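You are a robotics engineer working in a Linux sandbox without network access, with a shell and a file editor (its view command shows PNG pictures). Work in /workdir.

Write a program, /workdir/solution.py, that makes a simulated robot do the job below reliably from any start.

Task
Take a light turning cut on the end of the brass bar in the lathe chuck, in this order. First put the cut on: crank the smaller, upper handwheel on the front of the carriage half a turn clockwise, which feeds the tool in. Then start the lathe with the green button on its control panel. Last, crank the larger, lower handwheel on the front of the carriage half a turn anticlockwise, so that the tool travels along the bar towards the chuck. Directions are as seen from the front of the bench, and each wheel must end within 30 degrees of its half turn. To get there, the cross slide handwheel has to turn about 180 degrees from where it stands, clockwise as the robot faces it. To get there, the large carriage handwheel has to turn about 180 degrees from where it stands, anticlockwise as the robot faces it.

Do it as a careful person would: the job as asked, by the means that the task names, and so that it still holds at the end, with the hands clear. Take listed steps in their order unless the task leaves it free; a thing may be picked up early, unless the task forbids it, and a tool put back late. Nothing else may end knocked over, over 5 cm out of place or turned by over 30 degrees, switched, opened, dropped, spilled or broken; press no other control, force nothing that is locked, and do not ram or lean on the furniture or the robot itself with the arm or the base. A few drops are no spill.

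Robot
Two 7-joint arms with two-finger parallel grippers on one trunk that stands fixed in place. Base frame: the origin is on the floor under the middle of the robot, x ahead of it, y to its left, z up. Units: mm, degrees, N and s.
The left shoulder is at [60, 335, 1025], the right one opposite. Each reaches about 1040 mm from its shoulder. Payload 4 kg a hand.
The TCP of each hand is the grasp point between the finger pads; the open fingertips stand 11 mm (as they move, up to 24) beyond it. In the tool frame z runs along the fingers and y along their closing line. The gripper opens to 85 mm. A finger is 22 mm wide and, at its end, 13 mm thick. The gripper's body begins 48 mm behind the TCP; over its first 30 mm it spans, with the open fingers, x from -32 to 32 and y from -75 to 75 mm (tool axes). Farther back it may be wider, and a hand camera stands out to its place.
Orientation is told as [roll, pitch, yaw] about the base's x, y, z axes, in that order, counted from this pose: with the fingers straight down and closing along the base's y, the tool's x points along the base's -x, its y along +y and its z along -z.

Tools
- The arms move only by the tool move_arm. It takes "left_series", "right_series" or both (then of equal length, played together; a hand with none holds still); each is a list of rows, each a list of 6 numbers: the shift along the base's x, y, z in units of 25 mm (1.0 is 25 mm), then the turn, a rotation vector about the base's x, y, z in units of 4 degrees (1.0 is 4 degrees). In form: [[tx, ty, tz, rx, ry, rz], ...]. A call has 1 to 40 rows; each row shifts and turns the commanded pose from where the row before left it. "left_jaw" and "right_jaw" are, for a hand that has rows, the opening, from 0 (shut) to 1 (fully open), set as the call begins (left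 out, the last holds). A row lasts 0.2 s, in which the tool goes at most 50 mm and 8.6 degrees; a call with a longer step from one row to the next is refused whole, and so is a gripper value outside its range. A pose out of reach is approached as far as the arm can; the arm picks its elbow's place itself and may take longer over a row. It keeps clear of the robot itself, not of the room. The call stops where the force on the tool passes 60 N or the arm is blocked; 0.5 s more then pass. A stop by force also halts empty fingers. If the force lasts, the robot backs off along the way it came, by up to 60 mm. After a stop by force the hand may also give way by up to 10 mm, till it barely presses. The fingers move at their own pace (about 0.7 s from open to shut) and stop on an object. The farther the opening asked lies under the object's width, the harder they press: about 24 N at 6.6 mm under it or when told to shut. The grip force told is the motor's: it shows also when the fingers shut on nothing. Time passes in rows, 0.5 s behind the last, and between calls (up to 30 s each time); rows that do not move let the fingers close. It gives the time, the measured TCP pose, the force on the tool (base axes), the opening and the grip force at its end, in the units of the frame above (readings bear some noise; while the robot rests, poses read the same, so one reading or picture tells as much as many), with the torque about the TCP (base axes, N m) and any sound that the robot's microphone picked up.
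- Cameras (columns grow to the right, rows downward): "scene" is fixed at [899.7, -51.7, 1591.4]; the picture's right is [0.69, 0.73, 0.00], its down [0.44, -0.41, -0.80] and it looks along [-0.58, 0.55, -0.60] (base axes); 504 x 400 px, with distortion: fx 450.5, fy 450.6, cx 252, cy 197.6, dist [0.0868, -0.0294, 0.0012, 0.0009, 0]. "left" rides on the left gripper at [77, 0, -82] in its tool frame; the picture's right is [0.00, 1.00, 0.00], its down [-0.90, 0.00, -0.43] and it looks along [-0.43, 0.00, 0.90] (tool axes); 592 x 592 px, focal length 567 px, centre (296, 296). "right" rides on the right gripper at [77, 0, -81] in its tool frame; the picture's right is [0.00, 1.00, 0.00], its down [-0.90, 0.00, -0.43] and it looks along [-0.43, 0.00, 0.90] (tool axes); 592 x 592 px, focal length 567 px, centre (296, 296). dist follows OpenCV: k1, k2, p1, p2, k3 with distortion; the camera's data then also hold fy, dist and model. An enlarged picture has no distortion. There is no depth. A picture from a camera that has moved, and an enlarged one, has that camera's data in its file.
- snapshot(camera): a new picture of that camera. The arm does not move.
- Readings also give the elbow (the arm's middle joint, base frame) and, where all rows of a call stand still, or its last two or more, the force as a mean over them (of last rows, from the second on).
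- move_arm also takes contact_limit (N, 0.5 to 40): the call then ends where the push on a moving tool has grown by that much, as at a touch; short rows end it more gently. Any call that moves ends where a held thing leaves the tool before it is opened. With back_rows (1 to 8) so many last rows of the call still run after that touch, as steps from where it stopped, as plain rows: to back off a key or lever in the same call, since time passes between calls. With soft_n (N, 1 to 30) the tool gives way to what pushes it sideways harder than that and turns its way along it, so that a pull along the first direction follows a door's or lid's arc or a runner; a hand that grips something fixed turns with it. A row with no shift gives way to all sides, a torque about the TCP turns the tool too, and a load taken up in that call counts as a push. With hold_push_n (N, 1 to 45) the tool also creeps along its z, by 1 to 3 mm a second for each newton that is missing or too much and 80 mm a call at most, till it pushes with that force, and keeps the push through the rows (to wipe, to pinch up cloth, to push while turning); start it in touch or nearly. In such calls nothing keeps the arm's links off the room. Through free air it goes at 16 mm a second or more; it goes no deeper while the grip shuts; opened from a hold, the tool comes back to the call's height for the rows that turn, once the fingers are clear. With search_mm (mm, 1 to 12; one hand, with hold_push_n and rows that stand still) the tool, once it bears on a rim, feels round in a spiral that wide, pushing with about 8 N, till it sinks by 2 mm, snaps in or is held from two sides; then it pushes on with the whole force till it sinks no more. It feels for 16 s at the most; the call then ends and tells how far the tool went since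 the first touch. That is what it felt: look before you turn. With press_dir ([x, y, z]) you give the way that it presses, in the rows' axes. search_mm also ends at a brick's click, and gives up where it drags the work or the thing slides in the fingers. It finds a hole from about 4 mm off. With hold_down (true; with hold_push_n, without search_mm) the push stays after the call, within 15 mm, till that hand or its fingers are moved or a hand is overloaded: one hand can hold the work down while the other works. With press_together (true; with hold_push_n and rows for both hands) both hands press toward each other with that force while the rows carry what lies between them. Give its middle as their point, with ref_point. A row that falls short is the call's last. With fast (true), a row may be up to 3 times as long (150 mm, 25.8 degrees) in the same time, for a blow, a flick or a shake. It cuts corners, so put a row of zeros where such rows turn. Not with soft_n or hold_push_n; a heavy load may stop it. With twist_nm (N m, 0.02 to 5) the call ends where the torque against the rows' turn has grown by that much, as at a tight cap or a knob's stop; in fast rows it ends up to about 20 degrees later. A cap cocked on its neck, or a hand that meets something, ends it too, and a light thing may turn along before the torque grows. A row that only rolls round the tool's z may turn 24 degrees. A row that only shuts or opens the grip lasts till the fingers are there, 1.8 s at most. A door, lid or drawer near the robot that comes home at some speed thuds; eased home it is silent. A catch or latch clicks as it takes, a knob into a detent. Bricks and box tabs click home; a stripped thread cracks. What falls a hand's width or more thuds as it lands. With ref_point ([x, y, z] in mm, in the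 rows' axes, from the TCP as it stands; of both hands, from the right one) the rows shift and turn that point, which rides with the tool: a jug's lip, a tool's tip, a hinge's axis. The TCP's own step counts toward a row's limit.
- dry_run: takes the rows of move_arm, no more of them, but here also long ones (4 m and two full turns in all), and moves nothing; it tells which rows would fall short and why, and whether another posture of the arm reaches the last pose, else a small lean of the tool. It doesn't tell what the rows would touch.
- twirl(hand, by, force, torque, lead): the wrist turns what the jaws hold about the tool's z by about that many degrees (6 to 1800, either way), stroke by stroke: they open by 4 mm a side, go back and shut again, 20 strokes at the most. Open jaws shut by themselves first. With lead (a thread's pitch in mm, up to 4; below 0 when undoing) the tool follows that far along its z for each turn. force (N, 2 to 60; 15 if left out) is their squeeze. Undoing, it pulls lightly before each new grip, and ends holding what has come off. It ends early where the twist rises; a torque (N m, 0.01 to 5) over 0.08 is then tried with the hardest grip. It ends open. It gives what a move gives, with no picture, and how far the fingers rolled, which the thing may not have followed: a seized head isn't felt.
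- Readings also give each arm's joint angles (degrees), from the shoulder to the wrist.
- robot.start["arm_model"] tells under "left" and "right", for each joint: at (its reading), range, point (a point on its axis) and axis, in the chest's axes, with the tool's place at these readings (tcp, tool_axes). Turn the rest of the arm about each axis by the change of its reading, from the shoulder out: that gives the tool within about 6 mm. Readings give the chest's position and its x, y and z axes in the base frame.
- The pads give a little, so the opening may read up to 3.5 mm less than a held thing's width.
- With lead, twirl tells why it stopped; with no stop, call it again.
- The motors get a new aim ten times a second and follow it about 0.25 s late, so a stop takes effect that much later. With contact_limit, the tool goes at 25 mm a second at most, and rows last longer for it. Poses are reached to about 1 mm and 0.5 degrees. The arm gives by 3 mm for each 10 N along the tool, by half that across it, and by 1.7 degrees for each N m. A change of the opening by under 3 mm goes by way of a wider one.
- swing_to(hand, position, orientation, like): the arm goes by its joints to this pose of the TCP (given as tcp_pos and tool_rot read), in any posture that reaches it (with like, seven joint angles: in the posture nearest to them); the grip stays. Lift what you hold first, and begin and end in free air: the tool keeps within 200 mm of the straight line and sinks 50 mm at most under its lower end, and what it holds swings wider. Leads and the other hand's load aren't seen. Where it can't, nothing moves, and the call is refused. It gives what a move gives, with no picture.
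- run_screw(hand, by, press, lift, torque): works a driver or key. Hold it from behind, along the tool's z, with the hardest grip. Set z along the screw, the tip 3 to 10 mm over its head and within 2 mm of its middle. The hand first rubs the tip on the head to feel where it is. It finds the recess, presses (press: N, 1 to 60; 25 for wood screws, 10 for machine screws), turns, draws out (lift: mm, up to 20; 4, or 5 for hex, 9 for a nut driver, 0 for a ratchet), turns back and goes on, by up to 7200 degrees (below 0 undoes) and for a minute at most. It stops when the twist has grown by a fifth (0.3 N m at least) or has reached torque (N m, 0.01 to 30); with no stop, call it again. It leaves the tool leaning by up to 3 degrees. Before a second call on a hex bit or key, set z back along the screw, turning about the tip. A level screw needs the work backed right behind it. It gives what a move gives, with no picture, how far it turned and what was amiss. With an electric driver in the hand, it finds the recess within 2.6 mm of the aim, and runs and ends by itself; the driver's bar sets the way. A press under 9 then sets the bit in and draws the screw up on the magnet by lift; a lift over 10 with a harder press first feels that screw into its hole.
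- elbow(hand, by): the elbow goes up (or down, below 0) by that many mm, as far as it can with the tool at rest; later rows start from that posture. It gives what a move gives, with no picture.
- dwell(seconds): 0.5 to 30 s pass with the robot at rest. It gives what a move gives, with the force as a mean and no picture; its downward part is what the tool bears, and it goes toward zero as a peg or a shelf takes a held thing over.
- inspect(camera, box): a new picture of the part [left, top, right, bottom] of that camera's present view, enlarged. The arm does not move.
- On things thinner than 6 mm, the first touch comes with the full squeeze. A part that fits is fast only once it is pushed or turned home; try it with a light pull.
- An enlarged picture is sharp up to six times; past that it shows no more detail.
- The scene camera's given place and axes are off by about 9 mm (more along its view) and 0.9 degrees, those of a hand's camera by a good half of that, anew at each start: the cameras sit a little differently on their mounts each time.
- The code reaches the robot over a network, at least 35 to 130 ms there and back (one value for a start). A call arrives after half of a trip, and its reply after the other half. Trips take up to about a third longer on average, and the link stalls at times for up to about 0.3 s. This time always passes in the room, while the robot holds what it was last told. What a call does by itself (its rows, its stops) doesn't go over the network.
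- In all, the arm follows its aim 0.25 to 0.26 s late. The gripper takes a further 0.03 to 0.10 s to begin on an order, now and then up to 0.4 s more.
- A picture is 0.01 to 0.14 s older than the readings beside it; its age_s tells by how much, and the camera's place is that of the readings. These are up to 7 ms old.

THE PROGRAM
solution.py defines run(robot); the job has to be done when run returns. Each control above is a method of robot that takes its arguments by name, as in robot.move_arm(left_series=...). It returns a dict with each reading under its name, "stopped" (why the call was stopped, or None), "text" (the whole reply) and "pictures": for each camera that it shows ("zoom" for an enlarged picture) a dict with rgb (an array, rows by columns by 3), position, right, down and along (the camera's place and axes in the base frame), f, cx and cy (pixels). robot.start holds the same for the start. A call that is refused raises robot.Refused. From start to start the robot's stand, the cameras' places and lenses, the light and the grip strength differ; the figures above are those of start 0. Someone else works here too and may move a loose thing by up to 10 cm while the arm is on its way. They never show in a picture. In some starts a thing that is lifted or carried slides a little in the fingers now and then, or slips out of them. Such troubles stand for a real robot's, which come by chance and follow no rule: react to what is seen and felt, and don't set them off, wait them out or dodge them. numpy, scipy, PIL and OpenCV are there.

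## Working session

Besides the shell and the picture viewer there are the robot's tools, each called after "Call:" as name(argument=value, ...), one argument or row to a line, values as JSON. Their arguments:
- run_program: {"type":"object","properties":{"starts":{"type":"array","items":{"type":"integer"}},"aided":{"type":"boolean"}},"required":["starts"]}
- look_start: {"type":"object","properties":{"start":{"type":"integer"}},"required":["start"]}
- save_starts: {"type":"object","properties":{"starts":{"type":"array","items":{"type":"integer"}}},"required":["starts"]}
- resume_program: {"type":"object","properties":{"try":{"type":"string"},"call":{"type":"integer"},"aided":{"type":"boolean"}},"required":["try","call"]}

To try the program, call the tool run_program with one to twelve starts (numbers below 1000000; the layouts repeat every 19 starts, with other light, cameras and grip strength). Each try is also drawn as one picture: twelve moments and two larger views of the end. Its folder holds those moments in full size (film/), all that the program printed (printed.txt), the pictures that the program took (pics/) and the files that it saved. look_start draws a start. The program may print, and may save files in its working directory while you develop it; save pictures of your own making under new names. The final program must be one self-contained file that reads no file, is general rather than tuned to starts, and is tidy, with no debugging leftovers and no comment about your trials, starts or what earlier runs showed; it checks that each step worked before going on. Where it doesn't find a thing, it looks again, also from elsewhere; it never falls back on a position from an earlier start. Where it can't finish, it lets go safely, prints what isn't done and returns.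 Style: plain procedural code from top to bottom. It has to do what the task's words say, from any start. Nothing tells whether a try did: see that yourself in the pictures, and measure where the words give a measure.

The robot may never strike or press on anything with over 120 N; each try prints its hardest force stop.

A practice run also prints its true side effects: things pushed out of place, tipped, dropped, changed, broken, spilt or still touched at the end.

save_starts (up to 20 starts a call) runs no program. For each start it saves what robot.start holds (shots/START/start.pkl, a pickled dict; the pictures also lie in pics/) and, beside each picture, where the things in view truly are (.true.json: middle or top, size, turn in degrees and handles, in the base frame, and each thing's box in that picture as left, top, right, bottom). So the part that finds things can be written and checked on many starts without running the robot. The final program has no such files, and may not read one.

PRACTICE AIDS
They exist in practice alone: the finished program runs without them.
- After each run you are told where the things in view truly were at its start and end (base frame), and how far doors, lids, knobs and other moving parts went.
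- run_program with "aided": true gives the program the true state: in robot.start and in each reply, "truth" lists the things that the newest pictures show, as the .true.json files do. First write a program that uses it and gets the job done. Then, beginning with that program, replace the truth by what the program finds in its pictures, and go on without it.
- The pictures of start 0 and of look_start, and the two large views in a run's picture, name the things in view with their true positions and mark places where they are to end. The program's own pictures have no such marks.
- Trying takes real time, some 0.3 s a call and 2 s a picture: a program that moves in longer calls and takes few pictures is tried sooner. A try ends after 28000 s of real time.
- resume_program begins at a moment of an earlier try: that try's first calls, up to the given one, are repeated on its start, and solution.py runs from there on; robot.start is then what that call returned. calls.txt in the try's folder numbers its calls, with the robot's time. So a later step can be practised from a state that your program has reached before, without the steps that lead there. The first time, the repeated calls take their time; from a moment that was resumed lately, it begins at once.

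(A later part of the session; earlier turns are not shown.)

Call:
run_program(
  starts=[114,115,116,117,118,119,120,121],
)

```text
start 114: the program ran to its end; ended at 270 s after 122 calls; force stops 0; side effects: none; picture: runs/015_start114/film.png
truly, at the start (base frame, mm): cross slide handwheel middle [591.0, 515.0, 998.0], turned to 0.0 degrees (shut 0.0, open 360.0); green start button middle [372.0, 793.0, 932.0], slid to -0.0 (shut 0.0, open 5.0); large carriage handwheel middle [605.0, 550.0, 920.0], turned to 90.0 degrees (shut 0.0, open 360.0); stepped brass bar middle [627.0, 730.0, 1052.0], turned 45.0 degrees; tool post lever middle [638.0, 596.0, 1101.0], turned to 0.0 degrees (shut 0.0, open 90.0); direction switch middle [429.0, 734.0, 985.0], turned to 45.0 degrees (shut -45.0, open 45.0); swarf-covered tool holder middle [634.0, 653.0, 1073.0], turned -45.0 degrees; top slide middle [668.0, 600.0, 1038.0], slid to -0.0 (shut -8.0, open 30.0); red stop button middle [427.0, 736.0, 932.0], slid to -0.0 (shut 0.0, open 5.0); feed lever middle [669.0, 490.0, 930.0], turned to 0.0 degrees (shut 0.0, open 50.0); speed dial middle [375.0, 788.0, 987.0], turned to 40.0 degrees (shut -120.0, open 120.0); chuck jaw middle [610.0, 717.0, 1046.0], slid to 0.0 (shut -1.0, open 9.0); cross slide middle [683.0, 604.0, 1004.0], slid to 0.0 (shut -20.0, open 12.0); small top slide handwheel middle [746.0, 521.0, 1033.0], turned to 0.0 degrees (shut 0.0, open 360.0); chuck jaw middle [629.0, 736.0, 1074.0], slid to -0.0 (shut -1.0, open 9.0); lathe chuck middle [599.0, 758.0, 1052.0], turned to -0.0 degrees (shut 0.0, open 360.0)
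truly, at the end (base frame, mm): cross slide handwheel middle [582.0, 524.0, 998.0], turned to 179.2 degrees (shut 0.0, open 360.0); green start button middle [372.0, 793.0, 932.0], slid to -0.0 (shut 0.0, open 5.0); large carriage handwheel middle [598.0, 557.0, 916.0], turned to -88.2 degrees (shut 0.0, open 360.0); stepped brass bar middle [627.0, 730.0, 1052.0], turned -135.0 degrees; feed lever middle [662.0, 497.0, 930.0], turned to 0.1 degrees (shut 0.0, open 50.0); small top slide handwheel middle [740.0, 529.0, 1033.0], turned to -0.0 degrees (shut 0.0, open 360.0); tool post lever middle [632.0, 604.0, 1101.0], turned to 0.0 degrees (shut 0.0, open 90.0); top slide middle [662.0, 608.0, 1038.0], slid to 0.0 (shut -8.0, open 30.0); cross slide middle [677.0, 612.0, 1004.0], slid to 1.0 (shut -20.0, open 12.0); swarf-covered tool holder middle [628.0, 661.0, 1073.0], turned -45.0 degrees; lathe carriage middle [703.0, 624.0, 967.0], slid to -4.9 (shut -24.0, open 130.0); chuck screw middle [570.0, 721.0, 1042.0], turned to 0.0 degrees (shut -130.0, open 1800.0); tailstock quill middle [839.0, 519.0, 1052.0], slid to 0.0 (shut 0.0, open 36.0); direction switch middle [429.0, 734.0, 985.0], turned to 45.0 degrees (shut -45.0, open 45.0); tailstock clamp lever middle [886.0, 398.0, 1043.0], turned to 0.0 degrees (shut 0.0, open 60.0); red stop button middle [427.0, 736.0, 932.0], slid to -0.0 (shut 0.0, open 5.0)
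truly, parts that move: cross slide handwheel turns from 0 (shut) to 360 (open) degrees: 0 at the start, 0 to 179.5 on the way, 179.2 at the end; green start button slides from 0 (shut) to 5 (open) mm: -0 at the start, -0 to 4.9 on the way, -0 at the end; large carriage handwheel turns from 0 (shut) to 360 (open) degrees: 90 at the start, -88.2 to 90 on the way, -88.2 at the end; tool post lever turns from 0 (shut) to 90 (open) degrees: 0 at the start, 0 to 0 on the way, 0 at the end; direction switch turns from -45 (shut) to 45 (open) degrees: 45 at the start, 45 to 45 on the way, 45 at the end; top slide slides from -8 (shut) to 30 (open) mm: -0 at the start, -0 to -0 on the way, 0 at the end; red stop button slides from 0 (shut) to 5 (open) mm: -0 at the start, -0 to -0 on the way, -0 at the end; feed lever turns from 0 (shut) to 50 (open) degrees: 0 at the start, 0 to 0.1 on the way, 0.1 at the end
The upper wheel has turned 182 degrees.
The lathe is running.
The lower wheel has turned 178 degrees.
The cut is taken.

start 115: the program ran to its end; ended at 261 s after 121 calls; force stops 0; side effects: none; picture: runs/015_start115/film.png
truly, at the start (base frame, mm): cross slide handwheel middle [832.0, -104.0, 998.0], turned to 0.0 degrees (shut 0.0, open 360.0); green start button middle [874.0, 248.0, 932.0], slid to -0.0 (shut 0.0, open 5.0); large carriage handwheel middle [866.0, -89.0, 920.0], turned to 90.0 degrees (shut 0.0, open 360.0); stepped brass bar middle [1010.0, 23.0, 1052.0], turned 0.0 degrees
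truly, at the end (base frame, mm): cross slide handwheel middle [832.0, -91.0, 998.0], turned to 172.7 degrees (shut 0.0, open 360.0); green start button middle [874.0, 248.0, 932.0], slid to -0.0 (shut 0.0, open 5.0); large carriage handwheel middle [866.0, -79.0, 916.0], turned to -89.6 degrees (shut 0.0, open 360.0); feed lever middle [869.0, -167.0, 930.0], turned to 0.1 degrees (shut 0.0, open 50.0); small top slide handwheel middle [947.0, -200.0, 1033.0], turned to -0.0 degrees (shut 0.0, open 360.0); tool post lever middle [924.0, -70.0, 1101.0], turned to 0.0 degrees (shut 0.0, open 90.0); top slide middle [947.0, -88.0, 1038.0], slid to 0.0 (shut -8.0, open 30.0); cross slide middle [961.0, -96.0, 1004.0], slid to 1.0 (shut -20.0, open 12.0); swarf-covered tool holder middle [961.0, -27.0, 1073.0], turned -90.0 degrees; lathe carriage middle [989.0, -106.0, 967.0], slid to -5.0 (shut -24.0, open 130.0); tailstock quill middle [1010.0, -276.0, 1052.0], slid to 0.0 (shut 0.0, open 36.0); direction switch middle [872.0, 165.0, 985.0], turned to 45.0 degrees (shut -45.0, open 45.0); chuck screw middle [965.0, 57.0, 1069.0], turned to 0.0 degrees (shut -130.0, open 1800.0); chuck jaw middle [993.0, 25.0, 1038.0], slid to 0.0 (shut -1.0, open 9.0); red stop button middle [873.0, 168.0, 932.0], slid to -0.0 (shut 0.0, open 5.0); chuck jaw middle [1006.0, 25.0, 1074.0], slid to 0.0 (shut -1.0, open 9.0)
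truly, parts that move: cross slide handwheel turns from 0 (shut) to 360 (open) degrees: 0 at the start, 0 to 173 on the way, 172.7 at the end; green start button slides from 0 (shut) to 5 (open) mm: -0 at the start, -0 to 4.5 on the way, -0 at the end; large carriage handwheel turns from 0 (shut) to 360 (open) degrees: 90 at the start, -89.6 to 90.6 on the way, -89.6 at the end; speed dial turns from -120 (shut) to 120 (open) degrees: 40 at the start, 40 to 40 on the way, 40 at the end; direction switch turns from -45 (shut) to 45 (open) degrees: 45 at the start, 45 to 45 on the way, 45 at the end; red stop button slides from 0 (shut) to 5 (open) mm: -0 at the start, -0 to -0 on the way, -0 at the end; red isolator switch turns from 0 (shut) to 90 (open) degrees: 90 at the start, 90 to 90 on the way, 90 at the end; chuck jaw slides from -1 (shut) to 9 (open) mm: 0 at the start, 0 to 0 on the way, 0 at the end
The upper wheel has turned 174 degrees.
The lathe is running.
The lower wheel has turned 179 degrees.
The cut is taken.

start 116: the program ran to its end; ended at 271 s after 124 calls; force stops 0; side effects: none; picture: runs/015_start116/film.png
truly, at the start (base frame, mm): cross slide handwheel middle [732.0, -104.0, 998.0], turned to 0.0 degrees (shut 0.0, open 360.0); green start button middle [774.0, 248.0, 932.0], slid to -0.0 (shut 0.0, open 5.0); large carriage handwheel middle [766.0, -89.0, 920.0], turned to 90.0 degrees (shut 0.0, open 360.0); stepped brass bar middle [910.0, 23.0, 1052.0], turned 0.0 degrees
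truly, at the end (base frame, mm): cross slide handwheel middle [732.0, -91.0, 998.0], turned to 174.7 degrees (shut 0.0, open 360.0); green start button middle [774.0, 248.0, 932.0], slid to -0.0 (shut 0.0, open 5.0); large carriage handwheel middle [766.0, -79.0, 916.0], turned to -90.8 degrees (shut 0.0, open 360.0); stepped brass bar middle [910.0, 23.0, 1052.0], turned -180.0 degrees; feed lever middle [769.0, -166.0, 930.0], turned to 0.1 degrees (shut 0.0, open 50.0); small top slide handwheel middle [847.0, -199.0, 1033.0], turned to -0.0 degrees (shut 0.0, open 360.0); tool post lever middle [824.0, -70.0, 1101.0], turned to 0.0 degrees (shut 0.0, open 90.0); top slide middle [847.0, -88.0, 1038.0], slid to 0.0 (shut -8.0, open 30.0); cross slide middle [861.0, -96.0, 1004.0], slid to 1.0 (shut -20.0, open 12.0); swarf-covered tool holder middle [861.0, -27.0, 1073.0], turned -90.0 degrees; lathe carriage middle [889.0, -106.0, 967.0], slid to -5.0 (shut -24.0, open 130.0); tailstock quill middle [910.0, -276.0, 1052.0], slid to 0.0 (shut 0.0, open 36.0); direction switch middle [772.0, 165.0, 985.0], turned to 45.0 degrees (shut -45.0, open 45.0); chuck jaw middle [893.0, 25.0, 1066.0], slid to 0.0 (shut -1.0, open 9.0); red stop button middle [773.0, 168.0, 932.0], slid to -0.0 (shut 0.0, open 5.0); chuck jaw middle [906.0, 25.0, 1030.0], slid to 0.0 (shut -1.0, open 9.0)
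truly, parts that move: cross slide handwheel turns from 0 (shut) to 360 (open) degrees: 0 at the start, 0 to 175.1 on the way, 174.7 at the end; green start button slides from 0 (shut) to 5 (open) mm: -0 at the start, -0 to 4.5 on the way, -0 at the end; large carriage handwheel turns from 0 (shut) to 360 (open) degrees: 90 at the start, -90.8 to 90 on the way, -90.8 at the end; speed dial turns from -120 (shut) to 120 (open) degrees: 40 at the start, 40 to 40 on the way, 40 at the end; direction switch turns from -45 (shut) to 45 (open) degrees: 45 at the start, 45 to 45 on the way, 45 at the end; red stop button slides from 0 (shut) to 5 (open) mm: -0 at the start, -0 to -0 on the way, -0 at the end; red isolator switch turns from 0 (shut) to 90 (open) degrees: 90 at the start, 90 to 90 on the way, 90 at the end; chuck jaw slides from -1 (shut) to 9 (open) mm: 0 at the start, 0 to 0 on the way, 0 at the end
The upper wheel has turned 176 degrees.
The lathe is running.
The lower wheel has turned 180 degrees.
The cut is taken.

start 117: the program ran to its end; ended at 265 s after 125 calls; force stops 0; side effects: none; picture: runs/015_start117/film.png
truly, at the start (base frame, mm): cross slide handwheel middle [591.0, 515.0, 998.0], turned to 0.0 degrees (shut 0.0, open 360.0); green start button middle [372.0, 793.0, 932.0], slid to -0.0 (shut 0.0, open 5.0); large carriage handwheel middle [605.0, 550.0, 920.0], turned to 90.0 degrees (shut 0.0, open 360.0); stepped brass bar middle [627.0, 730.0, 1052.0], turned 45.0 degrees; speed dial middle [375.0, 788.0, 987.0], turned to 40.0 degrees (shut -120.0, open 120.0); red isolator switch middle [174.0, 873.0, 930.0], turned to 90.0 degrees (shut 0.0, open 90.0); direction switch middle [429.0, 734.0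, 985.0], turned to 45.0 degrees (shut -45.0, open 45.0); red stop button middle [427.0, 736.0, 932.0], slid to -0.0 (shut 0.0, open 5.0); black rubber mat middle [506.0, 861.0, 1127.0], turned -45.0 degrees; belt door middle [405.0, 959.0, 1015.0], turned to 0.0 degrees (shut 0.0, open 88.0); chuck key middle [84.0, 946.0, 866.0], turned 137.0 degrees
truly, at the end (base frame, mm): cross slide handwheel middle [581.0, 524.0, 998.0], turned to 173.3 degrees (shut 0.0, open 360.0); green start button middle [372.0, 793.0, 932.0], slid to -0.0 (shut 0.0, open 5.0); large carriage handwheel middle [598.0, 557.0, 916.0], turned to -92.3 degrees (shut 0.0, open 360.0); stepped brass bar middle [627.0, 730.0, 1052.0], turned 45.0 degrees; feed lever middle [662.0, 497.0, 930.0], turned to 0.1 degrees (shut 0.0, open 50.0); small top slide handwheel middle [740.0, 529.0, 1033.0], turned to -0.0 degrees (shut 0.0, open 360.0); tool post lever middle [632.0, 604.0, 1101.0], turned to 0.0 degrees (shut 0.0, open 90.0); top slide middle [662.0, 608.0, 1038.0], slid to 0.0 (shut -8.0, open 30.0); cross slide middle [677.0, 612.0, 1004.0], slid to 1.0 (shut -20.0, open 12.0); swarf-covered tool holder middle [628.0, 661.0, 1073.0], turned -45.0 degrees; lathe carriage middle [703.0, 624.0, 967.0], slid to -5.1 (shut -24.0, open 130.0); tailstock quill middle [839.0, 519.0, 1052.0], slid to 0.0 (shut 0.0, open 36.0); direction switch middle [429.0, 734.0, 985.0], turned to 45.0 degrees (shut -45.0, open 45.0); red stop button middle [427.0, 736.0, 932.0], slid to -0.0 (shut 0.0, open 5.0); chuck jaw middle [631.0, 738.0, 1073.0], slid to 0.0 (shut -1.0, open 9.0); chuck jaw middle [636.0, 742.0, 1035.0], slid to 0.0 (shut -1.0, open 9.0)
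truly, parts that move: cross slide handwheel turns from 0 (shut) to 360 (open) degrees: 0 at the start, 0 to 173.6 on the way, 173.3 at the end; green start button slides from 0 (shut) to 5 (open) mm: -0 at the start, -0 to 4.9 on the way, -0 at the end; large carriage handwheel turns from 0 (shut) to 360 (open) degrees: 90 at the start, -92.3 to 90 on the way, -92.3 at the end; speed dial turns from -120 (shut) to 120 (open) degrees: 40 at the start, 40 to 40 on the way, 40 at the end; red isolator switch turns from 0 (shut) to 90 (open) degrees: 90 at the start, 90 to 90 on the way, 90 at the end; direction switch turns from -45 (shut) to 45 (open) degrees: 45 at the start, 45 to 45 on the way, 45 at the end; red stop button slides from 0 (shut) to 5 (open) mm: -0 at the start, -0 to -0 on the way, -0 at the end; belt door turns from 0 (shut) to 88 (open) degrees: 0 at the start, 0 to 0 on the way, 0 at the end
The upper wheel has turned 175 degrees.
The lathe is running.
The lower wheel has turned 182 degrees.
The cut is taken.

start 118: the program ran to its end; ended at 261 s after 125 calls; force stops 0; side effects: none; picture: runs/015_start118/film.png
truly, at the start (base frame, mm): cross slide handwheel middle [832.0, -104.0, 998.0], turned to 0.0 degrees (shut 0.0, open 360.0); green start button middle [874.0, 248.0, 932.0], slid to -0.0 (shut 0.0, open 5.0); large carriage handwheel middle [866.0, -89.0, 920.0], turned to 90.0 degrees (shut 0.0, open 360.0); stepped brass bar middle [1010.0, 23.0, 1052.0], turned 0.0 degrees
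truly, at the end (base frame, mm): cross slide handwheel middle [832.0, -91.0, 998.0], turned to 188.5 degrees (shut 0.0, open 360.0); green start button middle [874.0, 248.0, 932.0], slid to -0.0 (shut 0.0, open 5.0); large carriage handwheel middle [866.0, -79.0, 916.0], turned to -90.8 degrees (shut 0.0, open 360.0); stepped brass bar middle [1010.0, 23.0, 1052.0], turned 180.0 degrees; feed lever middle [869.0, -166.0, 930.0], turned to 0.1 degrees (shut 0.0, open 50.0); small top slide handwheel middle [947.0, -199.0, 1033.0], turned to -0.0 degrees (shut 0.0, open 360.0); tool post lever middle [924.0, -70.0, 1101.0], turned to 0.0 degrees (shut 0.0, open 90.0); top slide middle [948.0, -88.0, 1038.0], slid to 0.0 (shut -8.0, open 30.0); cross slide middle [962.0, -96.0, 1004.0], slid to 1.0 (shut -20.0, open 12.0); swarf-covered tool holder middle [961.0, -27.0, 1073.0], turned -90.0 degrees; lathe carriage middle [989.0, -106.0, 967.0], slid to -5.0 (shut -24.0, open 130.0); tailstock quill middle [1010.0, -276.0, 1052.0], slid to 0.0 (shut 0.0, open 36.0); chuck screw middle [962.0, 57.0, 1052.0], turned to 0.0 degrees (shut -130.0, open 1800.0); direction switch middle [872.0, 165.0, 985.0], turned to 45.0 degrees (shut -45.0, open 45.0); chuck jaw middle [999.0, 25.0, 1032.0], slid to 0.0 (shut -1.0, open 9.0); red stop button middle [873.0, 168.0, 932.0], slid to -0.0 (shut 0.0, open 5.0)
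truly, parts that move: cross slide handwheel turns from 0 (shut) to 360 (open) degrees: 0 at the start, 0 to 188.8 on the way, 188.5 at the end; green start button slides from 0 (shut) to 5 (open) mm: -0 at the start, -0 to 4.6 on the way, -0 at the end; large carriage handwheel turns from 0 (shut) to 360 (open) degrees: 90 at the start, -90.9 to 90.3 on the way, -90.8 at the end; speed dial turns from -120 (shut) to 120 (open) degrees: 40 at the start, 40 to 40 on the way, 40 at the end; direction switch turns from -45 (shut) to 45 (open) degrees: 45 at the start, 45 to 45 on the way, 45 at the end; red stop button slides from 0 (shut) to 5 (open) mm: -0 at the start, -0 to -0 on the way, -0 at the end; red isolator switch turns from 0 (shut) to 90 (open) degrees: 90 at the start, 90 to 90 on the way, 90 at the end; chuck jaw slides from -1 (shut) to 9 (open) mm: 0 at the start, 0 to 0 on the way, 0 at the end
The upper wheel has turned 189 degrees.
The lathe is running.
The lower wheel has turned 180 degrees.
The cut is taken.

start 119: the program ran to its end; ended at 278 s after 125 calls; force stops 0; side effects: none; picture: runs/015_start119/film.png
truly, at the start (base frame, mm): cross slide handwheel middle [732.0, -104.0, 998.0], turned to 0.0 degrees (shut 0.0, open 360.0); green start button middle [774.0, 248.0, 932.0], slid to -0.0 (shut 0.0, open 5.0); large carriage handwheel middle [766.0, -89.0, 920.0], turned to 90.0 degrees (shut 0.0, open 360.0); stepped brass bar middle [910.0, 23.0, 1052.0], turned 0.0 degrees
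truly, at the end (base frame, mm): cross slide handwheel middle [732.0, -91.0, 998.0], turned to 176.2 degrees (shut 0.0, open 360.0); green start button middle [774.0, 248.0, 932.0], slid to -0.0 (shut 0.0, open 5.0); large carriage handwheel middle [766.0, -79.0, 916.0], turned to -87.3 degrees (shut 0.0, open 360.0); feed lever middle [769.0, -166.0, 930.0], turned to 0.1 degrees (shut 0.0, open 50.0); small top slide handwheel middle [847.0, -199.0, 1033.0], turned to -0.0 degrees (shut 0.0, open 360.0); tool post lever middle [824.0, -70.0, 1101.0], turned to 0.0 degrees (shut 0.0, open 90.0); top slide middle [848.0, -88.0, 1038.0], slid to 0.0 (shut -8.0, open 30.0); cross slide middle [861.0, -96.0, 1004.0], slid to 1.0 (shut -20.0, open 12.0); swarf-covered tool holder middle [861.0, -27.0, 1073.0], turned -90.0 degrees; lathe carriage middle [889.0, -106.0, 967.0], slid to -4.8 (shut -24.0, open 130.0); tailstock quill middle [910.0, -276.0, 1052.0], slid to 0.0 (shut 0.0, open 36.0); chuck jaw middle [888.0, 25.0, 1047.0], slid to 0.0 (shut -1.0, open 9.0); direction switch middle [772.0, 165.0, 985.0], turned to 45.0 degrees (shut -45.0, open 45.0); red stop button middle [773.0, 168.0, 932.0], slid to -0.0 (shut 0.0, open 5.0); chuck jaw middle [916.0, 25.0, 1074.0], slid to 0.0 (shut -1.0, open 9.0); chuck jaw middle [926.0, 25.0, 1036.0], slid to 0.0 (shut -1.0, open 9.0)
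truly, parts that move: cross slide handwheel turns from 0 (shut) to 360 (open) degrees: 0 at the start, 0 to 176.5 on the way, 176.2 at the end; green start button slides from 0 (shut) to 5 (open) mm: -0 at the start, -0 to 4.8 on the way, -0 at the end; large carriage handwheel turns from 0 (shut) to 360 (open) degrees: 90 at the start, -87.4 to 90 on the way, -87.3 at the end; direction switch turns from -45 (shut) to 45 (open) degrees: 45 at the start, 45 to 45 on the way, 45 at the end; speed dial turns from -120 (shut) to 120 (open) degrees: 40 at the start, 40 to 40 on the way, 40 at the end; red stop button slides from 0 (shut) to 5 (open) mm: -0 at the start, -0 to -0 on the way, -0 at the end; red isolator switch turns from 0 (shut) to 90 (open) degrees: 90 at the start, 90 to 90 on the way, 90 at the end; tool post lever turns from 0 (shut) to 90 (open) degrees: 0 at the start, 0 to 0 on the way, 0 at the end
The upper wheel has turned 178 degrees.
The lathe is running.
The lower wheel has turned 177 degrees.
The cut is taken.

start 120: the program ran to its end; ended at 258 s after 120 calls; force stops 0; side effects: none; picture: runs/015_start120/film.png
truly, at the start (base frame, mm): cross slide handwheel middle [591.0, 515.0, 998.0], turned to 0.0 degrees (shut 0.0, open 360.0); green start button middle [371.0, 793.0, 932.0], slid to -0.0 (shut 0.0, open 5.0); large carriage handwheel middle [605.0, 550.0, 920.0], turned to 90.0 degrees (shut 0.0, open 360.0); stepped brass bar middle [627.0, 731.0, 1052.0], turned 45.0 degrees; tool post lever middle [638.0, 596.0, 1101.0], turned to 0.0 degrees (shut 0.0, open 90.0); swarf-covered tool holder middle [634.0, 653.0, 1073.0], turned -45.0 degrees; top slide middle [668.0, 600.0, 1038.0],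 slid to -0.0 (shut -8.0, open 30.0); direction switch middle [429.0, 734.0, 985.0], turned to 45.0 degrees (shut -45.0, open 45.0); feed lever middle [669.0, 490.0, 930.0], turned to 0.0 degrees (shut 0.0, open 50.0); cross slide middle [683.0, 605.0, 1004.0], slid to 0.0 (shut -20.0, open 12.0); small top slide handwheel middle [746.0, 521.0, 1033.0], turned to 0.0 degrees (shut 0.0, open 360.0); chuck jaw middle [610.0, 717.0, 1046.0], slid to 0.0 (shut -1.0, open 9.0); red stop button middle [427.0, 736.0, 932.0], slid to -0.0 (shut 0.0, open 5.0); speed dial middle [375.0, 788.0, 987.0], turned to 40.0 degrees (shut -120.0, open 120.0); chuck jaw middle [629.0, 736.0, 1074.0], slid to -0.0 (shut -1.0, open 9.0); lathe chuck middle [599.0, 758.0, 1052.0], turned to -0.0 degrees (shut 0.0, open 360.0)
truly, at the end (base frame, mm): cross slide handwheel middle [581.0, 525.0, 998.0], turned to 174.9 degrees (shut 0.0, open 360.0); green start button middle [371.0, 793.0, 932.0], slid to -0.0 (shut 0.0, open 5.0); large carriage handwheel middle [598.0, 557.0, 916.0], turned to -90.7 degrees (shut 0.0, open 360.0); stepped brass bar middle [627.0, 731.0, 1052.0], turned -135.0 degrees; feed lever middle [661.0, 497.0, 930.0], turned to 0.1 degrees (shut 0.0, open 50.0); small top slide handwheel middle [740.0, 529.0, 1033.0], turned to -0.0 degrees (shut 0.0, open 360.0); tool post lever middle [631.0, 604.0, 1101.0], turned to 0.0 degrees (shut 0.0, open 90.0); top slide middle [661.0, 608.0, 1038.0], slid to 0.0 (shut -8.0, open 30.0); cross slide middle [677.0, 612.0, 1004.0], slid to 1.0 (shut -20.0, open 12.0); swarf-covered tool holder middle [628.0, 661.0, 1073.0], turned -45.0 degrees; lathe carriage middle [703.0, 624.0, 967.0], slid to -5.0 (shut -24.0, open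 130.0); tailstock quill middle [839.0, 519.0, 1052.0], slid to 0.0 (shut 0.0, open 36.0); direction switch middle [429.0, 734.0, 985.0], turned to 45.0 degrees (shut -45.0, open 45.0); chuck jaw middle [614.0, 721.0, 1036.0], slid to 0.0 (shut -1.0, open 9.0); red stop button middle [427.0, 736.0, 932.0], slid to -0.0 (shut 0.0, open 5.0); chuck jaw middle [621.0, 728.0, 1074.0], slid to 0.0 (shut -1.0, open 9.0)
truly, parts that move: cross slide handwheel turns from 0 (shut) to 360 (open) degrees: 0 at the start, 0 to 175.2 on the way, 174.9 at the end; green start button slides from 0 (shut) to 5 (open) mm: -0 at the start, -0 to 4.1 on the way, -0 at the end; large carriage handwheel turns from 0 (shut) to 360 (open) degrees: 90 at the start, -90.7 to 90.6 on the way, -90.7 at the end; tool post lever turns from 0 (shut) to 90 (open) degrees: 0 at the start, 0 to 0 on the way, 0 at the end; top slide slides from -8 (shut) to 30 (open) mm: -0 at the start, -0 to -0 on the way, 0 at the end; direction switch turns from -45 (shut) to 45 (open) degrees: 45 at the start, 45 to 45 on the way, 45 at the end; feed lever turns from 0 (shut) to 50 (open) degrees: 0 at the start, 0 to 0.1 on the way, 0.1 at the end; cross slide slides from -20 (shut) to 12 (open) mm: 0 at the start, 0 to 1 on the way, 1 at the end
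The upper wheel has turned 175 degrees.
The lathe is running.
The lower wheel has turned 181 degrees.
The cut is taken.

start 121: the program ran to its end; ended at 263 s after 121 calls; force stops 0; side effects: none; picture: runs/015_start121/film.png
truly, at the start (base frame, mm): cross slide handwheel middle [832.0, -104.0, 998.0], turned to 0.0 degrees (shut 0.0, open 360.0); green start button middle [874.0, 248.0, 932.0], slid to -0.0 (shut 0.0, open 5.0); large carriage handwheel middle [866.0, -89.0, 920.0], turned to 90.0 degrees (shut 0.0, open 360.0); stepped brass bar middle [1010.0, 23.0, 1052.0], turned 0.0 degrees
truly, at the end (base frame, mm): cross slide handwheel middle [832.0, -91.0, 998.0], turned to 187.0 degrees (shut 0.0, open 360.0); green start button middle [874.0, 248.0, 932.0], slid to -0.0 (shut 0.0, open 5.0); large carriage handwheel middle [866.0, -79.0, 916.0], turned to -89.9 degrees (shut 0.0, open 360.0); stepped brass bar middle [1010.0, 23.0, 1052.0], turned -180.0 degrees; feed lever middle [869.0, -167.0, 930.0], turned to 0.1 degrees (shut 0.0, open 50.0); small top slide handwheel middle [947.0, -200.0, 1033.0], turned to -0.0 degrees (shut 0.0, open 360.0); tool post lever middle [924.0, -70.0, 1101.0], turned to 0.0 degrees (shut 0.0, open 90.0); top slide middle [948.0, -88.0, 1038.0], slid to 0.0 (shut -8.0, open 30.0); cross slide middle [962.0, -96.0, 1004.0], slid to 1.0 (shut -20.0, open 12.0); swarf-covered tool holder middle [961.0, -27.0, 1073.0], turned -90.0 degrees; lathe carriage middle [989.0, -106.0, 967.0], slid to -5.0 (shut -24.0, open 130.0); tailstock quill middle [1010.0, -276.0, 1052.0], slid to 0.0 (shut 0.0, open 36.0); direction switch middle [872.0, 165.0, 985.0], turned to 45.0 degrees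 (shut -45.0, open 45.0); chuck jaw middle [994.0, 25.0, 1037.0], slid to 0.0 (shut -1.0, open 9.0); red stop button middle [873.0, 168.0, 932.0], slid to -0.0 (shut 0.0, open 5.0); chuck jaw middle [1005.0, 25.0, 1074.0], slid to 0.0 (shut -1.0, open 9.0)
truly, parts that move: cross slide handwheel turns from 0 (shut) to 360 (open) degrees: 0 at the start, 0 to 187.4 on the way, 187 at the end; green start button slides from 0 (shut) to 5 (open) mm: -0 at the start, -0 to 4.2 on the way, -0 at the end; large carriage handwheel turns from 0 (shut) to 360 (open) degrees: 90 at the start, -89.9 to 90 on the way, -89.9 at the end; speed dial turns from -120 (shut) to 120 (open) degrees: 40 at the start, 40 to 40 on the way, 40 at the end; direction switch turns from -45 (shut) to 45 (open) degrees: 45 at the start, 45 to 45 on the way, 45 at the end; red stop button slides from 0 (shut) to 5 (open) mm: -0 at the start, -0 to -0 on the way, -0 at the end; red isolator switch turns from 0 (shut) to 90 (open) degrees: 90 at the start, 90 to 90 on the way, 90 at the end; chuck jaw slides from -1 (shut) to 9 (open) mm: 0 at the start, 0 to 0 on the way, 0 at the end
The upper wheel has turned 188 degrees.
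The lathe is running.
The lower wheel has turned 180 degrees.
The cut is taken.
```

```bash
cd /workdir && wc -l solution.py && md5sum solution.py && python -c "import ast;ast.parse(open('solution.py').read())"
```

```text
811 solution.py
4f874812a28758fd6713f0682821f136  solution.py
```

Call:
run_program(
  starts=[122,123,124,125,126,127],
)

```text
start 122: the program ran to its end; ended at 274 s after 119 calls; force stops 0; side effects: none; picture: runs/016_start122/film.png
truly, at the start (base frame, mm): cross slide handwheel middle [732.0, -104.0, 998.0], turned to 0.0 degrees (shut 0.0, open 360.0); green start button middle [774.0, 248.0, 932.0], slid to -0.0 (shut 0.0, open 5.0); large carriage handwheel middle [766.0, -89.0, 920.0], turned to 90.0 degrees (shut 0.0, open 360.0); stepped brass bar middle [910.0, 23.0, 1052.0], turned 0.0 degrees
truly, at the end (base frame, mm): cross slide handwheel middle [732.0, -91.0, 998.0], turned to 174.9 degrees (shut 0.0, open 360.0); green start button middle [774.0, 248.0, 932.0], slid to -0.0 (shut 0.0, open 5.0); large carriage handwheel middle [766.0, -79.0, 916.0], turned to -88.1 degrees (shut 0.0, open 360.0); stepped brass bar middle [910.0, 23.0, 1052.0], turned -180.0 degrees; feed lever middle [769.0, -167.0, 930.0], turned to 0.1 degrees (shut 0.0, open 50.0); small top slide handwheel middle [847.0, -200.0, 1033.0], turned to -0.0 degrees (shut 0.0, open 360.0); tool post lever middle [824.0, -70.0, 1101.0], turned to 0.0 degrees (shut 0.0, open 90.0); top slide middle [847.0, -88.0, 1038.0], slid to 0.0 (shut -8.0, open 30.0); cross slide middle [861.0, -96.0, 1004.0], slid to 1.0 (shut -20.0, open 12.0); swarf-covered tool holder middle [861.0, -27.0, 1073.0], turned -90.0 degrees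; lathe carriage middle [889.0, -106.0, 967.0], slid to -4.9 (shut -24.0, open 130.0); tailstock quill middle [910.0, -276.0, 1052.0], slid to 0.0 (shut 0.0, open 36.0); direction switch middle [772.0, 165.0, 985.0], turned to 45.0 degrees (shut -45.0, open 45.0); chuck jaw middle [896.0, 25.0, 1035.0], slid to 0.0 (shut -1.0, open 9.0); red stop button middle [773.0, 168.0, 932.0], slid to -0.0 (shut 0.0, open 5.0); chuck jaw middle [902.0, 25.0, 1073.0], slid to 0.0 (shut -1.0, open 9.0)
truly, parts that move: cross slide handwheel turns from 0 (shut) to 360 (open) degrees: 0 at the start, 0 to 175.3 on the way, 174.9 at the end; green start button slides from 0 (shut) to 5 (open) mm: -0 at the start, -0 to 4.2 on the way, -0 at the end; large carriage handwheel turns from 0 (shut) to 360 (open) degrees: 90 at the start, -88.1 to 90 on the way, -88.1 at the end; speed dial turns from -120 (shut) to 120 (open) degrees: 40 at the start, 40 to 40 on the way, 40 at the end; direction switch turns from -45 (shut) to 45 (open) degrees: 45 at the start, 45 to 45 on the way, 45 at the end; red stop button slides from 0 (shut) to 5 (open) mm: -0 at the start, -0 to -0 on the way, -0 at the end; red isolator switch turns from 0 (shut) to 90 (open) degrees: 90 at the start, 90 to 90 on the way, 90 at the end; lathe chuck turns from 0 (shut) to 360 (open) degrees: -0 at the start, -0 to 283462 on the way, 283462 at the end
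The upper wheel has turned 176 degrees.
The lathe is running.
The lower wheel has turned 178 degrees.
The cut is taken.

start 123: the program ran to its end; ended at 262 s after 122 calls; force stops 0; side effects: none; picture: runs/016_start123/film.png
truly, at the start (base frame, mm): cross slide handwheel middle [832.0, -104.0, 998.0], turned to 0.0 degrees (shut 0.0, open 360.0); green start button middle [874.0, 248.0, 932.0], slid to -0.0 (shut 0.0, open 5.0); large carriage handwheel middle [866.0, -89.0, 920.0], turned to 90.0 degrees (shut 0.0, open 360.0); stepped brass bar middle [1010.0, 23.0, 1052.0], turned 0.0 degrees
truly, at the end (base frame, mm): cross slide handwheel middle [832.0, -90.0, 998.0], turned to 185.2 degrees (shut 0.0, open 360.0); green start button middle [874.0, 248.0, 932.0], slid to -0.0 (shut 0.0, open 5.0); large carriage handwheel middle [866.0, -79.0, 916.0], turned to -94.4 degrees (shut 0.0, open 360.0); stepped brass bar middle [1010.0, 23.0, 1052.0], turned 0.0 degrees; feed lever middle [869.0, -166.0, 930.0], turned to 0.1 degrees (shut 0.0, open 50.0); small top slide handwheel middle [947.0, -199.0, 1033.0], turned to -0.0 degrees (shut 0.0, open 360.0); tool post lever middle [924.0, -70.0, 1101.0], turned to 0.0 degrees (shut 0.0, open 90.0); top slide middle [948.0, -88.0, 1038.0], slid to 0.0 (shut -8.0, open 30.0); cross slide middle [962.0, -96.0, 1004.0], slid to 1.0 (shut -20.0, open 12.0); swarf-covered tool holder middle [961.0, -27.0, 1073.0], turned -90.0 degrees; lathe carriage middle [989.0, -106.0, 967.0], slid to -5.2 (shut -24.0, open 130.0); tailstock quill middle [1010.0, -276.0, 1052.0], slid to 0.0 (shut 0.0, open 36.0); tailstock clamp lever middle [958.0, -395.0, 1043.0], turned to 0.0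 degrees (shut 0.0, open 60.0); chuck screw middle [972.0, 57.0, 1022.0], turned to 0.0 degrees (shut -130.0, open 1800.0); direction switch middle [872.0, 165.0, 985.0], turned to 45.0 degrees (shut -45.0, open 45.0); chuck jaw middle [989.0, 25.0, 1060.0], slid to 0.0 (shut -1.0, open 9.0)
truly, parts that move: cross slide handwheel turns from 0 (shut) to 360 (open) degrees: 0 at the start, -0.1 to 185.5 on the way, 185.2 at the end; green start button slides from 0 (shut) to 5 (open) mm: -0 at the start, -0 to 4.8 on the way, -0 at the end; large carriage handwheel turns from 0 (shut) to 360 (open) degrees: 90 at the start, -94.4 to 91.8 on the way, -94.4 at the end; speed dial turns from -120 (shut) to 120 (open) degrees: 40 at the start, 40 to 40 on the way, 40 at the end; direction switch turns from -45 (shut) to 45 (open) degrees: 45 at the start, 45 to 45 on the way, 45 at the end; red stop button slides from 0 (shut) to 5 (open) mm: -0 at the start, -0 to -0 on the way, -0 at the end; red isolator switch turns from 0 (shut) to 90 (open) degrees: 90 at the start, 90 to 90 on the way, 90 at the end; chuck jaw slides from -1 (shut) to 9 (open) mm: 0 at the start, 0 to 0 on the way, 0 at the end
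The upper wheel has turned 187 degrees.
The lathe is running.
The lower wheel has turned 184 degrees.
The cut is taken.

start 124: the program ran to its end; ended at 281 s after 125 calls; force stops 0; side effects: none; picture: runs/016_start124/film.png
truly, at the start (base frame, mm): cross slide handwheel middle [732.0, -104.0, 998.0], turned to 0.0 degrees (shut 0.0, open 360.0); green start button middle [774.0, 248.0, 932.0], slid to -0.0 (shut 0.0, open 5.0); large carriage handwheel middle [766.0, -89.0, 920.0], turned to 90.0 degrees (shut 0.0, open 360.0)
truly, at the end (base frame, mm): cross slide handwheel middle [732.0, -91.0, 998.0], turned to 173.4 degrees (shut 0.0, open 360.0); large carriage handwheel middle [766.0, -79.0, 916.0], turned to -89.6 degrees (shut 0.0, open 360.0); feed lever middle [769.0, -167.0, 930.0], turned to 0.1 degrees (shut 0.0, open 50.0); small top slide handwheel middle [847.0, -200.0, 1033.0], turned to -0.0 degrees (shut 0.0, open 360.0); tool post lever middle [824.0, -70.0, 1101.0], turned to 0.0 degrees (shut 0.0, open 90.0); top slide middle [847.0, -88.0, 1038.0], slid to 0.0 (shut -8.0, open 30.0); cross slide middle [861.0, -96.0, 1004.0], slid to 1.0 (shut -20.0, open 12.0); swarf-covered tool holder middle [861.0, -27.0, 1073.0], turned -90.0 degrees; lathe carriage middle [889.0, -106.0, 967.0], slid to -5.0 (shut -24.0, open 130.0); tailstock quill middle [910.0, -276.0, 1052.0], slid to 0.0 (shut 0.0, open 36.0); tailstock clamp lever middle [858.0, -395.0, 1043.0], turned to 0.0 degrees (shut 0.0, open 60.0); direction switch middle [772.0, 165.0, 985.0], turned to 45.0 degrees (shut -45.0, open 45.0); chuck jaw middle [896.0, 25.0, 1034.0], slid to 0.0 (shut -1.0, open 9.0); chuck jaw middle [902.0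, 25.0, 1073.0], slid to 0.0 (shut -1.0, open 9.0); lathe chuck middle [910.0, 62.0, 1052.0], turned to 375154.9 degrees (shut 0.0, open 360.0); tailstock middle [913.0, -385.0, 1002.0], slid to 0.0 (shut -40.0, open 140.0)
truly, parts that move: cross slide handwheel turns from 0 (shut) to 360 (open) degrees: 0 at the start, -0.1 to 173.8 on the way, 173.4 at the end; green start button slides from 0 (shut) to 5 (open) mm: -0 at the start, -0 to 4.3 on the way, -0 at the end; large carriage handwheel turns from 0 (shut) to 360 (open) degrees: 90 at the start, -89.6 to 90 on the way, -89.6 at the end; speed dial turns from -120 (shut) to 120 (open) degrees: 40 at the start, 40 to 40 on the way, 40 at the end; direction switch turns from -45 (shut) to 45 (open) degrees: 45 at the start, 45 to 45 on the way, 45 at the end; red stop button slides from 0 (shut) to 5 (open) mm: -0 at the start, -0 to -0 on the way, -0 at the end; chuck jaw slides from -1 (shut) to 9 (open) mm: 0 at the start, 0 to 0 on the way, 0 at the end; lathe chuck turns from 0 (shut) to 360 (open) degrees: -0 at the start, -0 to 375155 on the way, 375155 at the end
The upper wheel has turned 173 degrees.
The lathe is running.
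The lower wheel has turned 179 degrees.
The cut is taken.

start 125: the program ran to its end; ended at 268 s after 120 calls; force stops 0; side effects: none; picture: runs/016_start125/film.png
truly, at the start (base frame, mm): cross slide handwheel middle [832.0, -104.0, 998.0], turned to 0.0 degrees (shut 0.0, open 360.0); green start button middle [874.0, 248.0, 932.0], slid to -0.0 (shut 0.0, open 5.0); large carriage handwheel middle [866.0, -89.0, 920.0], turned to 90.0 degrees (shut 0.0, open 360.0); stepped brass bar middle [1010.0, 23.0, 1052.0], turned 0.0 degrees
truly, at the end (base frame, mm): cross slide handwheel middle [832.0, -91.0, 998.0], turned to 174.5 degrees (shut 0.0, open 360.0); green start button middle [874.0, 248.0, 932.0], slid to -0.0 (shut 0.0, open 5.0); large carriage handwheel middle [866.0, -79.0, 916.0], turned to -89.6 degrees (shut 0.0, open 360.0); stepped brass bar middle [1010.0, 23.0, 1052.0], turned 0.0 degrees; feed lever middle [869.0, -167.0, 930.0], turned to 0.1 degrees (shut 0.0, open 50.0); small top slide handwheel middle [947.0, -200.0, 1033.0], turned to -0.0 degrees (shut 0.0, open 360.0); tool post lever middle [924.0, -70.0, 1101.0], turned to 0.0 degrees (shut 0.0, open 90.0); top slide middle [947.0, -88.0, 1038.0], slid to 0.0 (shut -8.0, open 30.0); cross slide middle [961.0, -96.0, 1004.0], slid to 1.0 (shut -20.0, open 12.0); swarf-covered tool holder middle [961.0, -27.0, 1073.0], turned -90.0 degrees; lathe carriage middle [989.0, -106.0, 967.0], slid to -5.0 (shut -24.0, open 130.0); tailstock quill middle [1010.0, -276.0, 1052.0], slid to 0.0 (shut 0.0, open 36.0); tailstock clamp lever middle [958.0, -395.0, 1043.0], turned to 0.0 degrees (shut 0.0, open 60.0); direction switch middle [872.0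, 165.0, 985.0], turned to 45.0 degrees (shut -45.0, open 45.0); chuck jaw middle [989.0, 25.0, 1060.0], slid to 0.0 (shut -1.0, open 9.0); red stop button middle [873.0, 168.0, 932.0], slid to -0.0 (shut 0.0, open 5.0)
truly, parts that move: cross slide handwheel turns from 0 (shut) to 360 (open) degrees: 0 at the start, 0 to 174.9 on the way, 174.5 at the end; green start button slides from 0 (shut) to 5 (open) mm: -0 at the start, -0 to 4.5 on the way, -0 at the end; large carriage handwheel turns from 0 (shut) to 360 (open) degrees: 90 at the start, -89.6 to 90.9 on the way, -89.6 at the end; speed dial turns from -120 (shut) to 120 (open) degrees: 40 at the start, 40 to 40 on the way, 40 at the end; direction switch turns from -45 (shut) to 45 (open) degrees: 45 at the start, 45 to 45 on the way, 45 at the end; red stop button slides from 0 (shut) to 5 (open) mm: -0 at the start, -0 to -0 on the way, -0 at the end; red isolator switch turns from 0 (shut) to 90 (open) degrees: 90 at the start, 90 to 90 on the way, 90 at the end; belt door turns from 0 (shut) to 88 (open) degrees: 0 at the start, 0 to 0 on the way, 0 at the end
The upper wheel has turned 177 degrees.
The lathe is running.
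The lower wheel has turned 180 degrees.
The cut is taken.

start 126: the program ran to its end; ended at 256 s after 122 calls; force stops 0; side effects: none; picture: runs/016_start126/film.png
truly, at the start (base frame, mm): cross slide handwheel middle [732.0, -104.0, 998.0], turned to 0.0 degrees (shut 0.0, open 360.0); green start button middle [774.0, 248.0, 932.0], slid to -0.0 (shut 0.0, open 5.0); large carriage handwheel middle [766.0, -89.0, 920.0], turned to 90.0 degrees (shut 0.0, open 360.0); stepped brass bar middle [910.0, 23.0, 1052.0], turned 0.0 degrees
truly, at the end (base frame, mm): cross slide handwheel middle [732.0, -90.0, 998.0], turned to 177.7 degrees (shut 0.0, open 360.0); green start button middle [774.0, 248.0, 932.0], slid to -0.0 (shut 0.0, open 5.0); large carriage handwheel middle [766.0, -79.0, 916.0], turned to -92.0 degrees (shut 0.0, open 360.0); stepped brass bar middle [910.0, 23.0, 1052.0], turned 180.0 degrees; feed lever middle [769.0, -166.0, 930.0], turned to 0.1 degrees (shut 0.0, open 50.0); small top slide handwheel middle [847.0, -199.0, 1033.0], turned to -0.0 degrees (shut 0.0, open 360.0); tool post lever middle [824.0, -70.0, 1101.0], turned to 0.0 degrees (shut 0.0, open 90.0); top slide middle [848.0, -88.0, 1038.0], slid to 0.0 (shut -8.0, open 30.0); cross slide middle [861.0, -96.0, 1004.0], slid to 1.0 (shut -20.0, open 12.0); swarf-covered tool holder middle [861.0, -27.0, 1073.0], turned -90.0 degrees; lathe carriage middle [889.0, -106.0, 967.0], slid to -5.1 (shut -24.0, open 130.0); tailstock quill middle [910.0, -276.0, 1052.0], slid to 0.0 (shut 0.0, open 36.0); chuck screw middle [862.0, 57.0, 1046.0], turned to 0.0 degrees (shut -130.0, open 1800.0); direction switch middle [772.0, 165.0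, 985.0], turned to 45.0 degrees (shut -45.0, open 45.0); chuck jaw middle [901.0, 25.0, 1031.0], slid to 0.0 (shut -1.0, open 9.0); red stop button middle [773.0, 168.0, 932.0], slid to -0.0 (shut 0.0, open 5.0)
truly, parts that move: cross slide handwheel turns from 0 (shut) to 360 (open) degrees: 0 at the start, 0 to 178 on the way, 177.7 at the end; green start button slides from 0 (shut) to 5 (open) mm: -0 at the start, -0 to 4.2 on the way, -0 at the end; large carriage handwheel turns from 0 (shut) to 360 (open) degrees: 90 at the start, -92 to 90 on the way, -92 at the end; speed dial turns from -120 (shut) to 120 (open) degrees: 40 at the start, 40 to 40 on the way, 40 at the end; direction switch turns from -45 (shut) to 45 (open) degrees: 45 at the start, 45 to 45 on the way, 45 at the end; red stop button slides from 0 (shut) to 5 (open) mm: -0 at the start, -0 to -0 on the way, -0 at the end; red isolator switch turns from 0 (shut) to 90 (open) degrees: 90 at the start, 90 to 90 on the way, 90 at the end; chuck jaw slides from -1 (shut) to 9 (open) mm: 0 at the start, 0 to 0 on the way, 0 at the end
The upper wheel has turned 178 degrees.
The lathe is running.
The lower wheel has turned 182 degrees.
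The cut is taken.

start 127: the program ran to its end; ended at 264 s after 121 calls; force stops 0; side effects: none; picture: runs/016_start127/film.png
truly, at the start (base frame, mm): cross slide handwheel middle [832.0, -104.0, 998.0], turned to 0.0 degrees (shut 0.0, open 360.0); green start button middle [874.0, 248.0, 932.0], slid to -0.0 (shut 0.0, open 5.0); large carriage handwheel middle [866.0, -89.0, 920.0], turned to 90.0 degrees (shut 0.0, open 360.0); stepped brass bar middle [1010.0, 23.0, 1052.0], turned 0.0 degrees
truly, at the end (base frame, mm): cross slide handwheel middle [832.0, -91.0, 998.0], turned to 183.0 degrees (shut 0.0, open 360.0); green start button middle [874.0, 248.0, 932.0], slid to -0.0 (shut 0.0, open 5.0); large carriage handwheel middle [866.0, -79.0, 916.0], turned to -91.0 degrees (shut 0.0, open 360.0); stepped brass bar middle [1010.0, 23.0, 1052.0], turned 180.0 degrees; feed lever middle [869.0, -166.0, 930.0], turned to 0.1 degrees (shut 0.0, open 50.0); small top slide handwheel middle [947.0, -199.0, 1033.0], turned to 0.0 degrees (shut 0.0, open 360.0); tool post lever middle [924.0, -70.0, 1101.0], turned to 0.0 degrees (shut 0.0, open 90.0); top slide middle [948.0, -88.0, 1038.0], slid to -0.0 (shut -8.0, open 30.0); cross slide middle [961.0, -96.0, 1004.0], slid to 1.0 (shut -20.0, open 12.0); swarf-covered tool holder middle [961.0, -27.0, 1073.0], turned -90.0 degrees; lathe carriage middle [989.0, -106.0, 967.0], slid to -5.1 (shut -24.0, open 130.0); tailstock quill middle [1010.0, -276.0, 1052.0], slid to 0.0 (shut 0.0, open 36.0); tailstock clamp lever middle [958.0, -395.0, 1043.0], turned to 0.0 degrees (shut 0.0, open 60.0); direction switch middle [872.0, 165.0, 985.0], turned to 45.0 degrees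 (shut -45.0, open 45.0); chuck jaw middle [988.0, 25.0, 1055.0], slid to 0.0 (shut -1.0, open 9.0); red stop button middle [873.0, 168.0, 932.0], slid to -0.0 (shut 0.0, open 5.0)
truly, parts that move: cross slide handwheel turns from 0 (shut) to 360 (open) degrees: 0 at the start, 0 to 183.4 on the way, 183 at the end; green start button slides from 0 (shut) to 5 (open) mm: -0 at the start, -0 to 4.4 on the way, -0 at the end; large carriage handwheel turns from 0 (shut) to 360 (open) degrees: 90 at the start, -91 to 90.2 on the way, -91 at the end; speed dial turns from -120 (shut) to 120 (open) degrees: 40 at the start, 40 to 40 on the way, 40 at the end; direction switch turns from -45 (shut) to 45 (open) degrees: 45 at the start, 45 to 45 on the way, 45 at the end; red stop button slides from 0 (shut) to 5 (open) mm: -0 at the start, -0 to -0 on the way, -0 at the end; red isolator switch turns from 0 (shut) to 90 (open) degrees: 90 at the start, 90 to 90 on the way, 90 at the end; chuck jaw slides from -1 (shut) to 9 (open) mm: 0 at the start, 0 to 0 on the way, 0 at the end
The upper wheel has turned 185 degrees.
The lathe is running.
The lower wheel has turned 181 degrees.
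The cut is taken.
```

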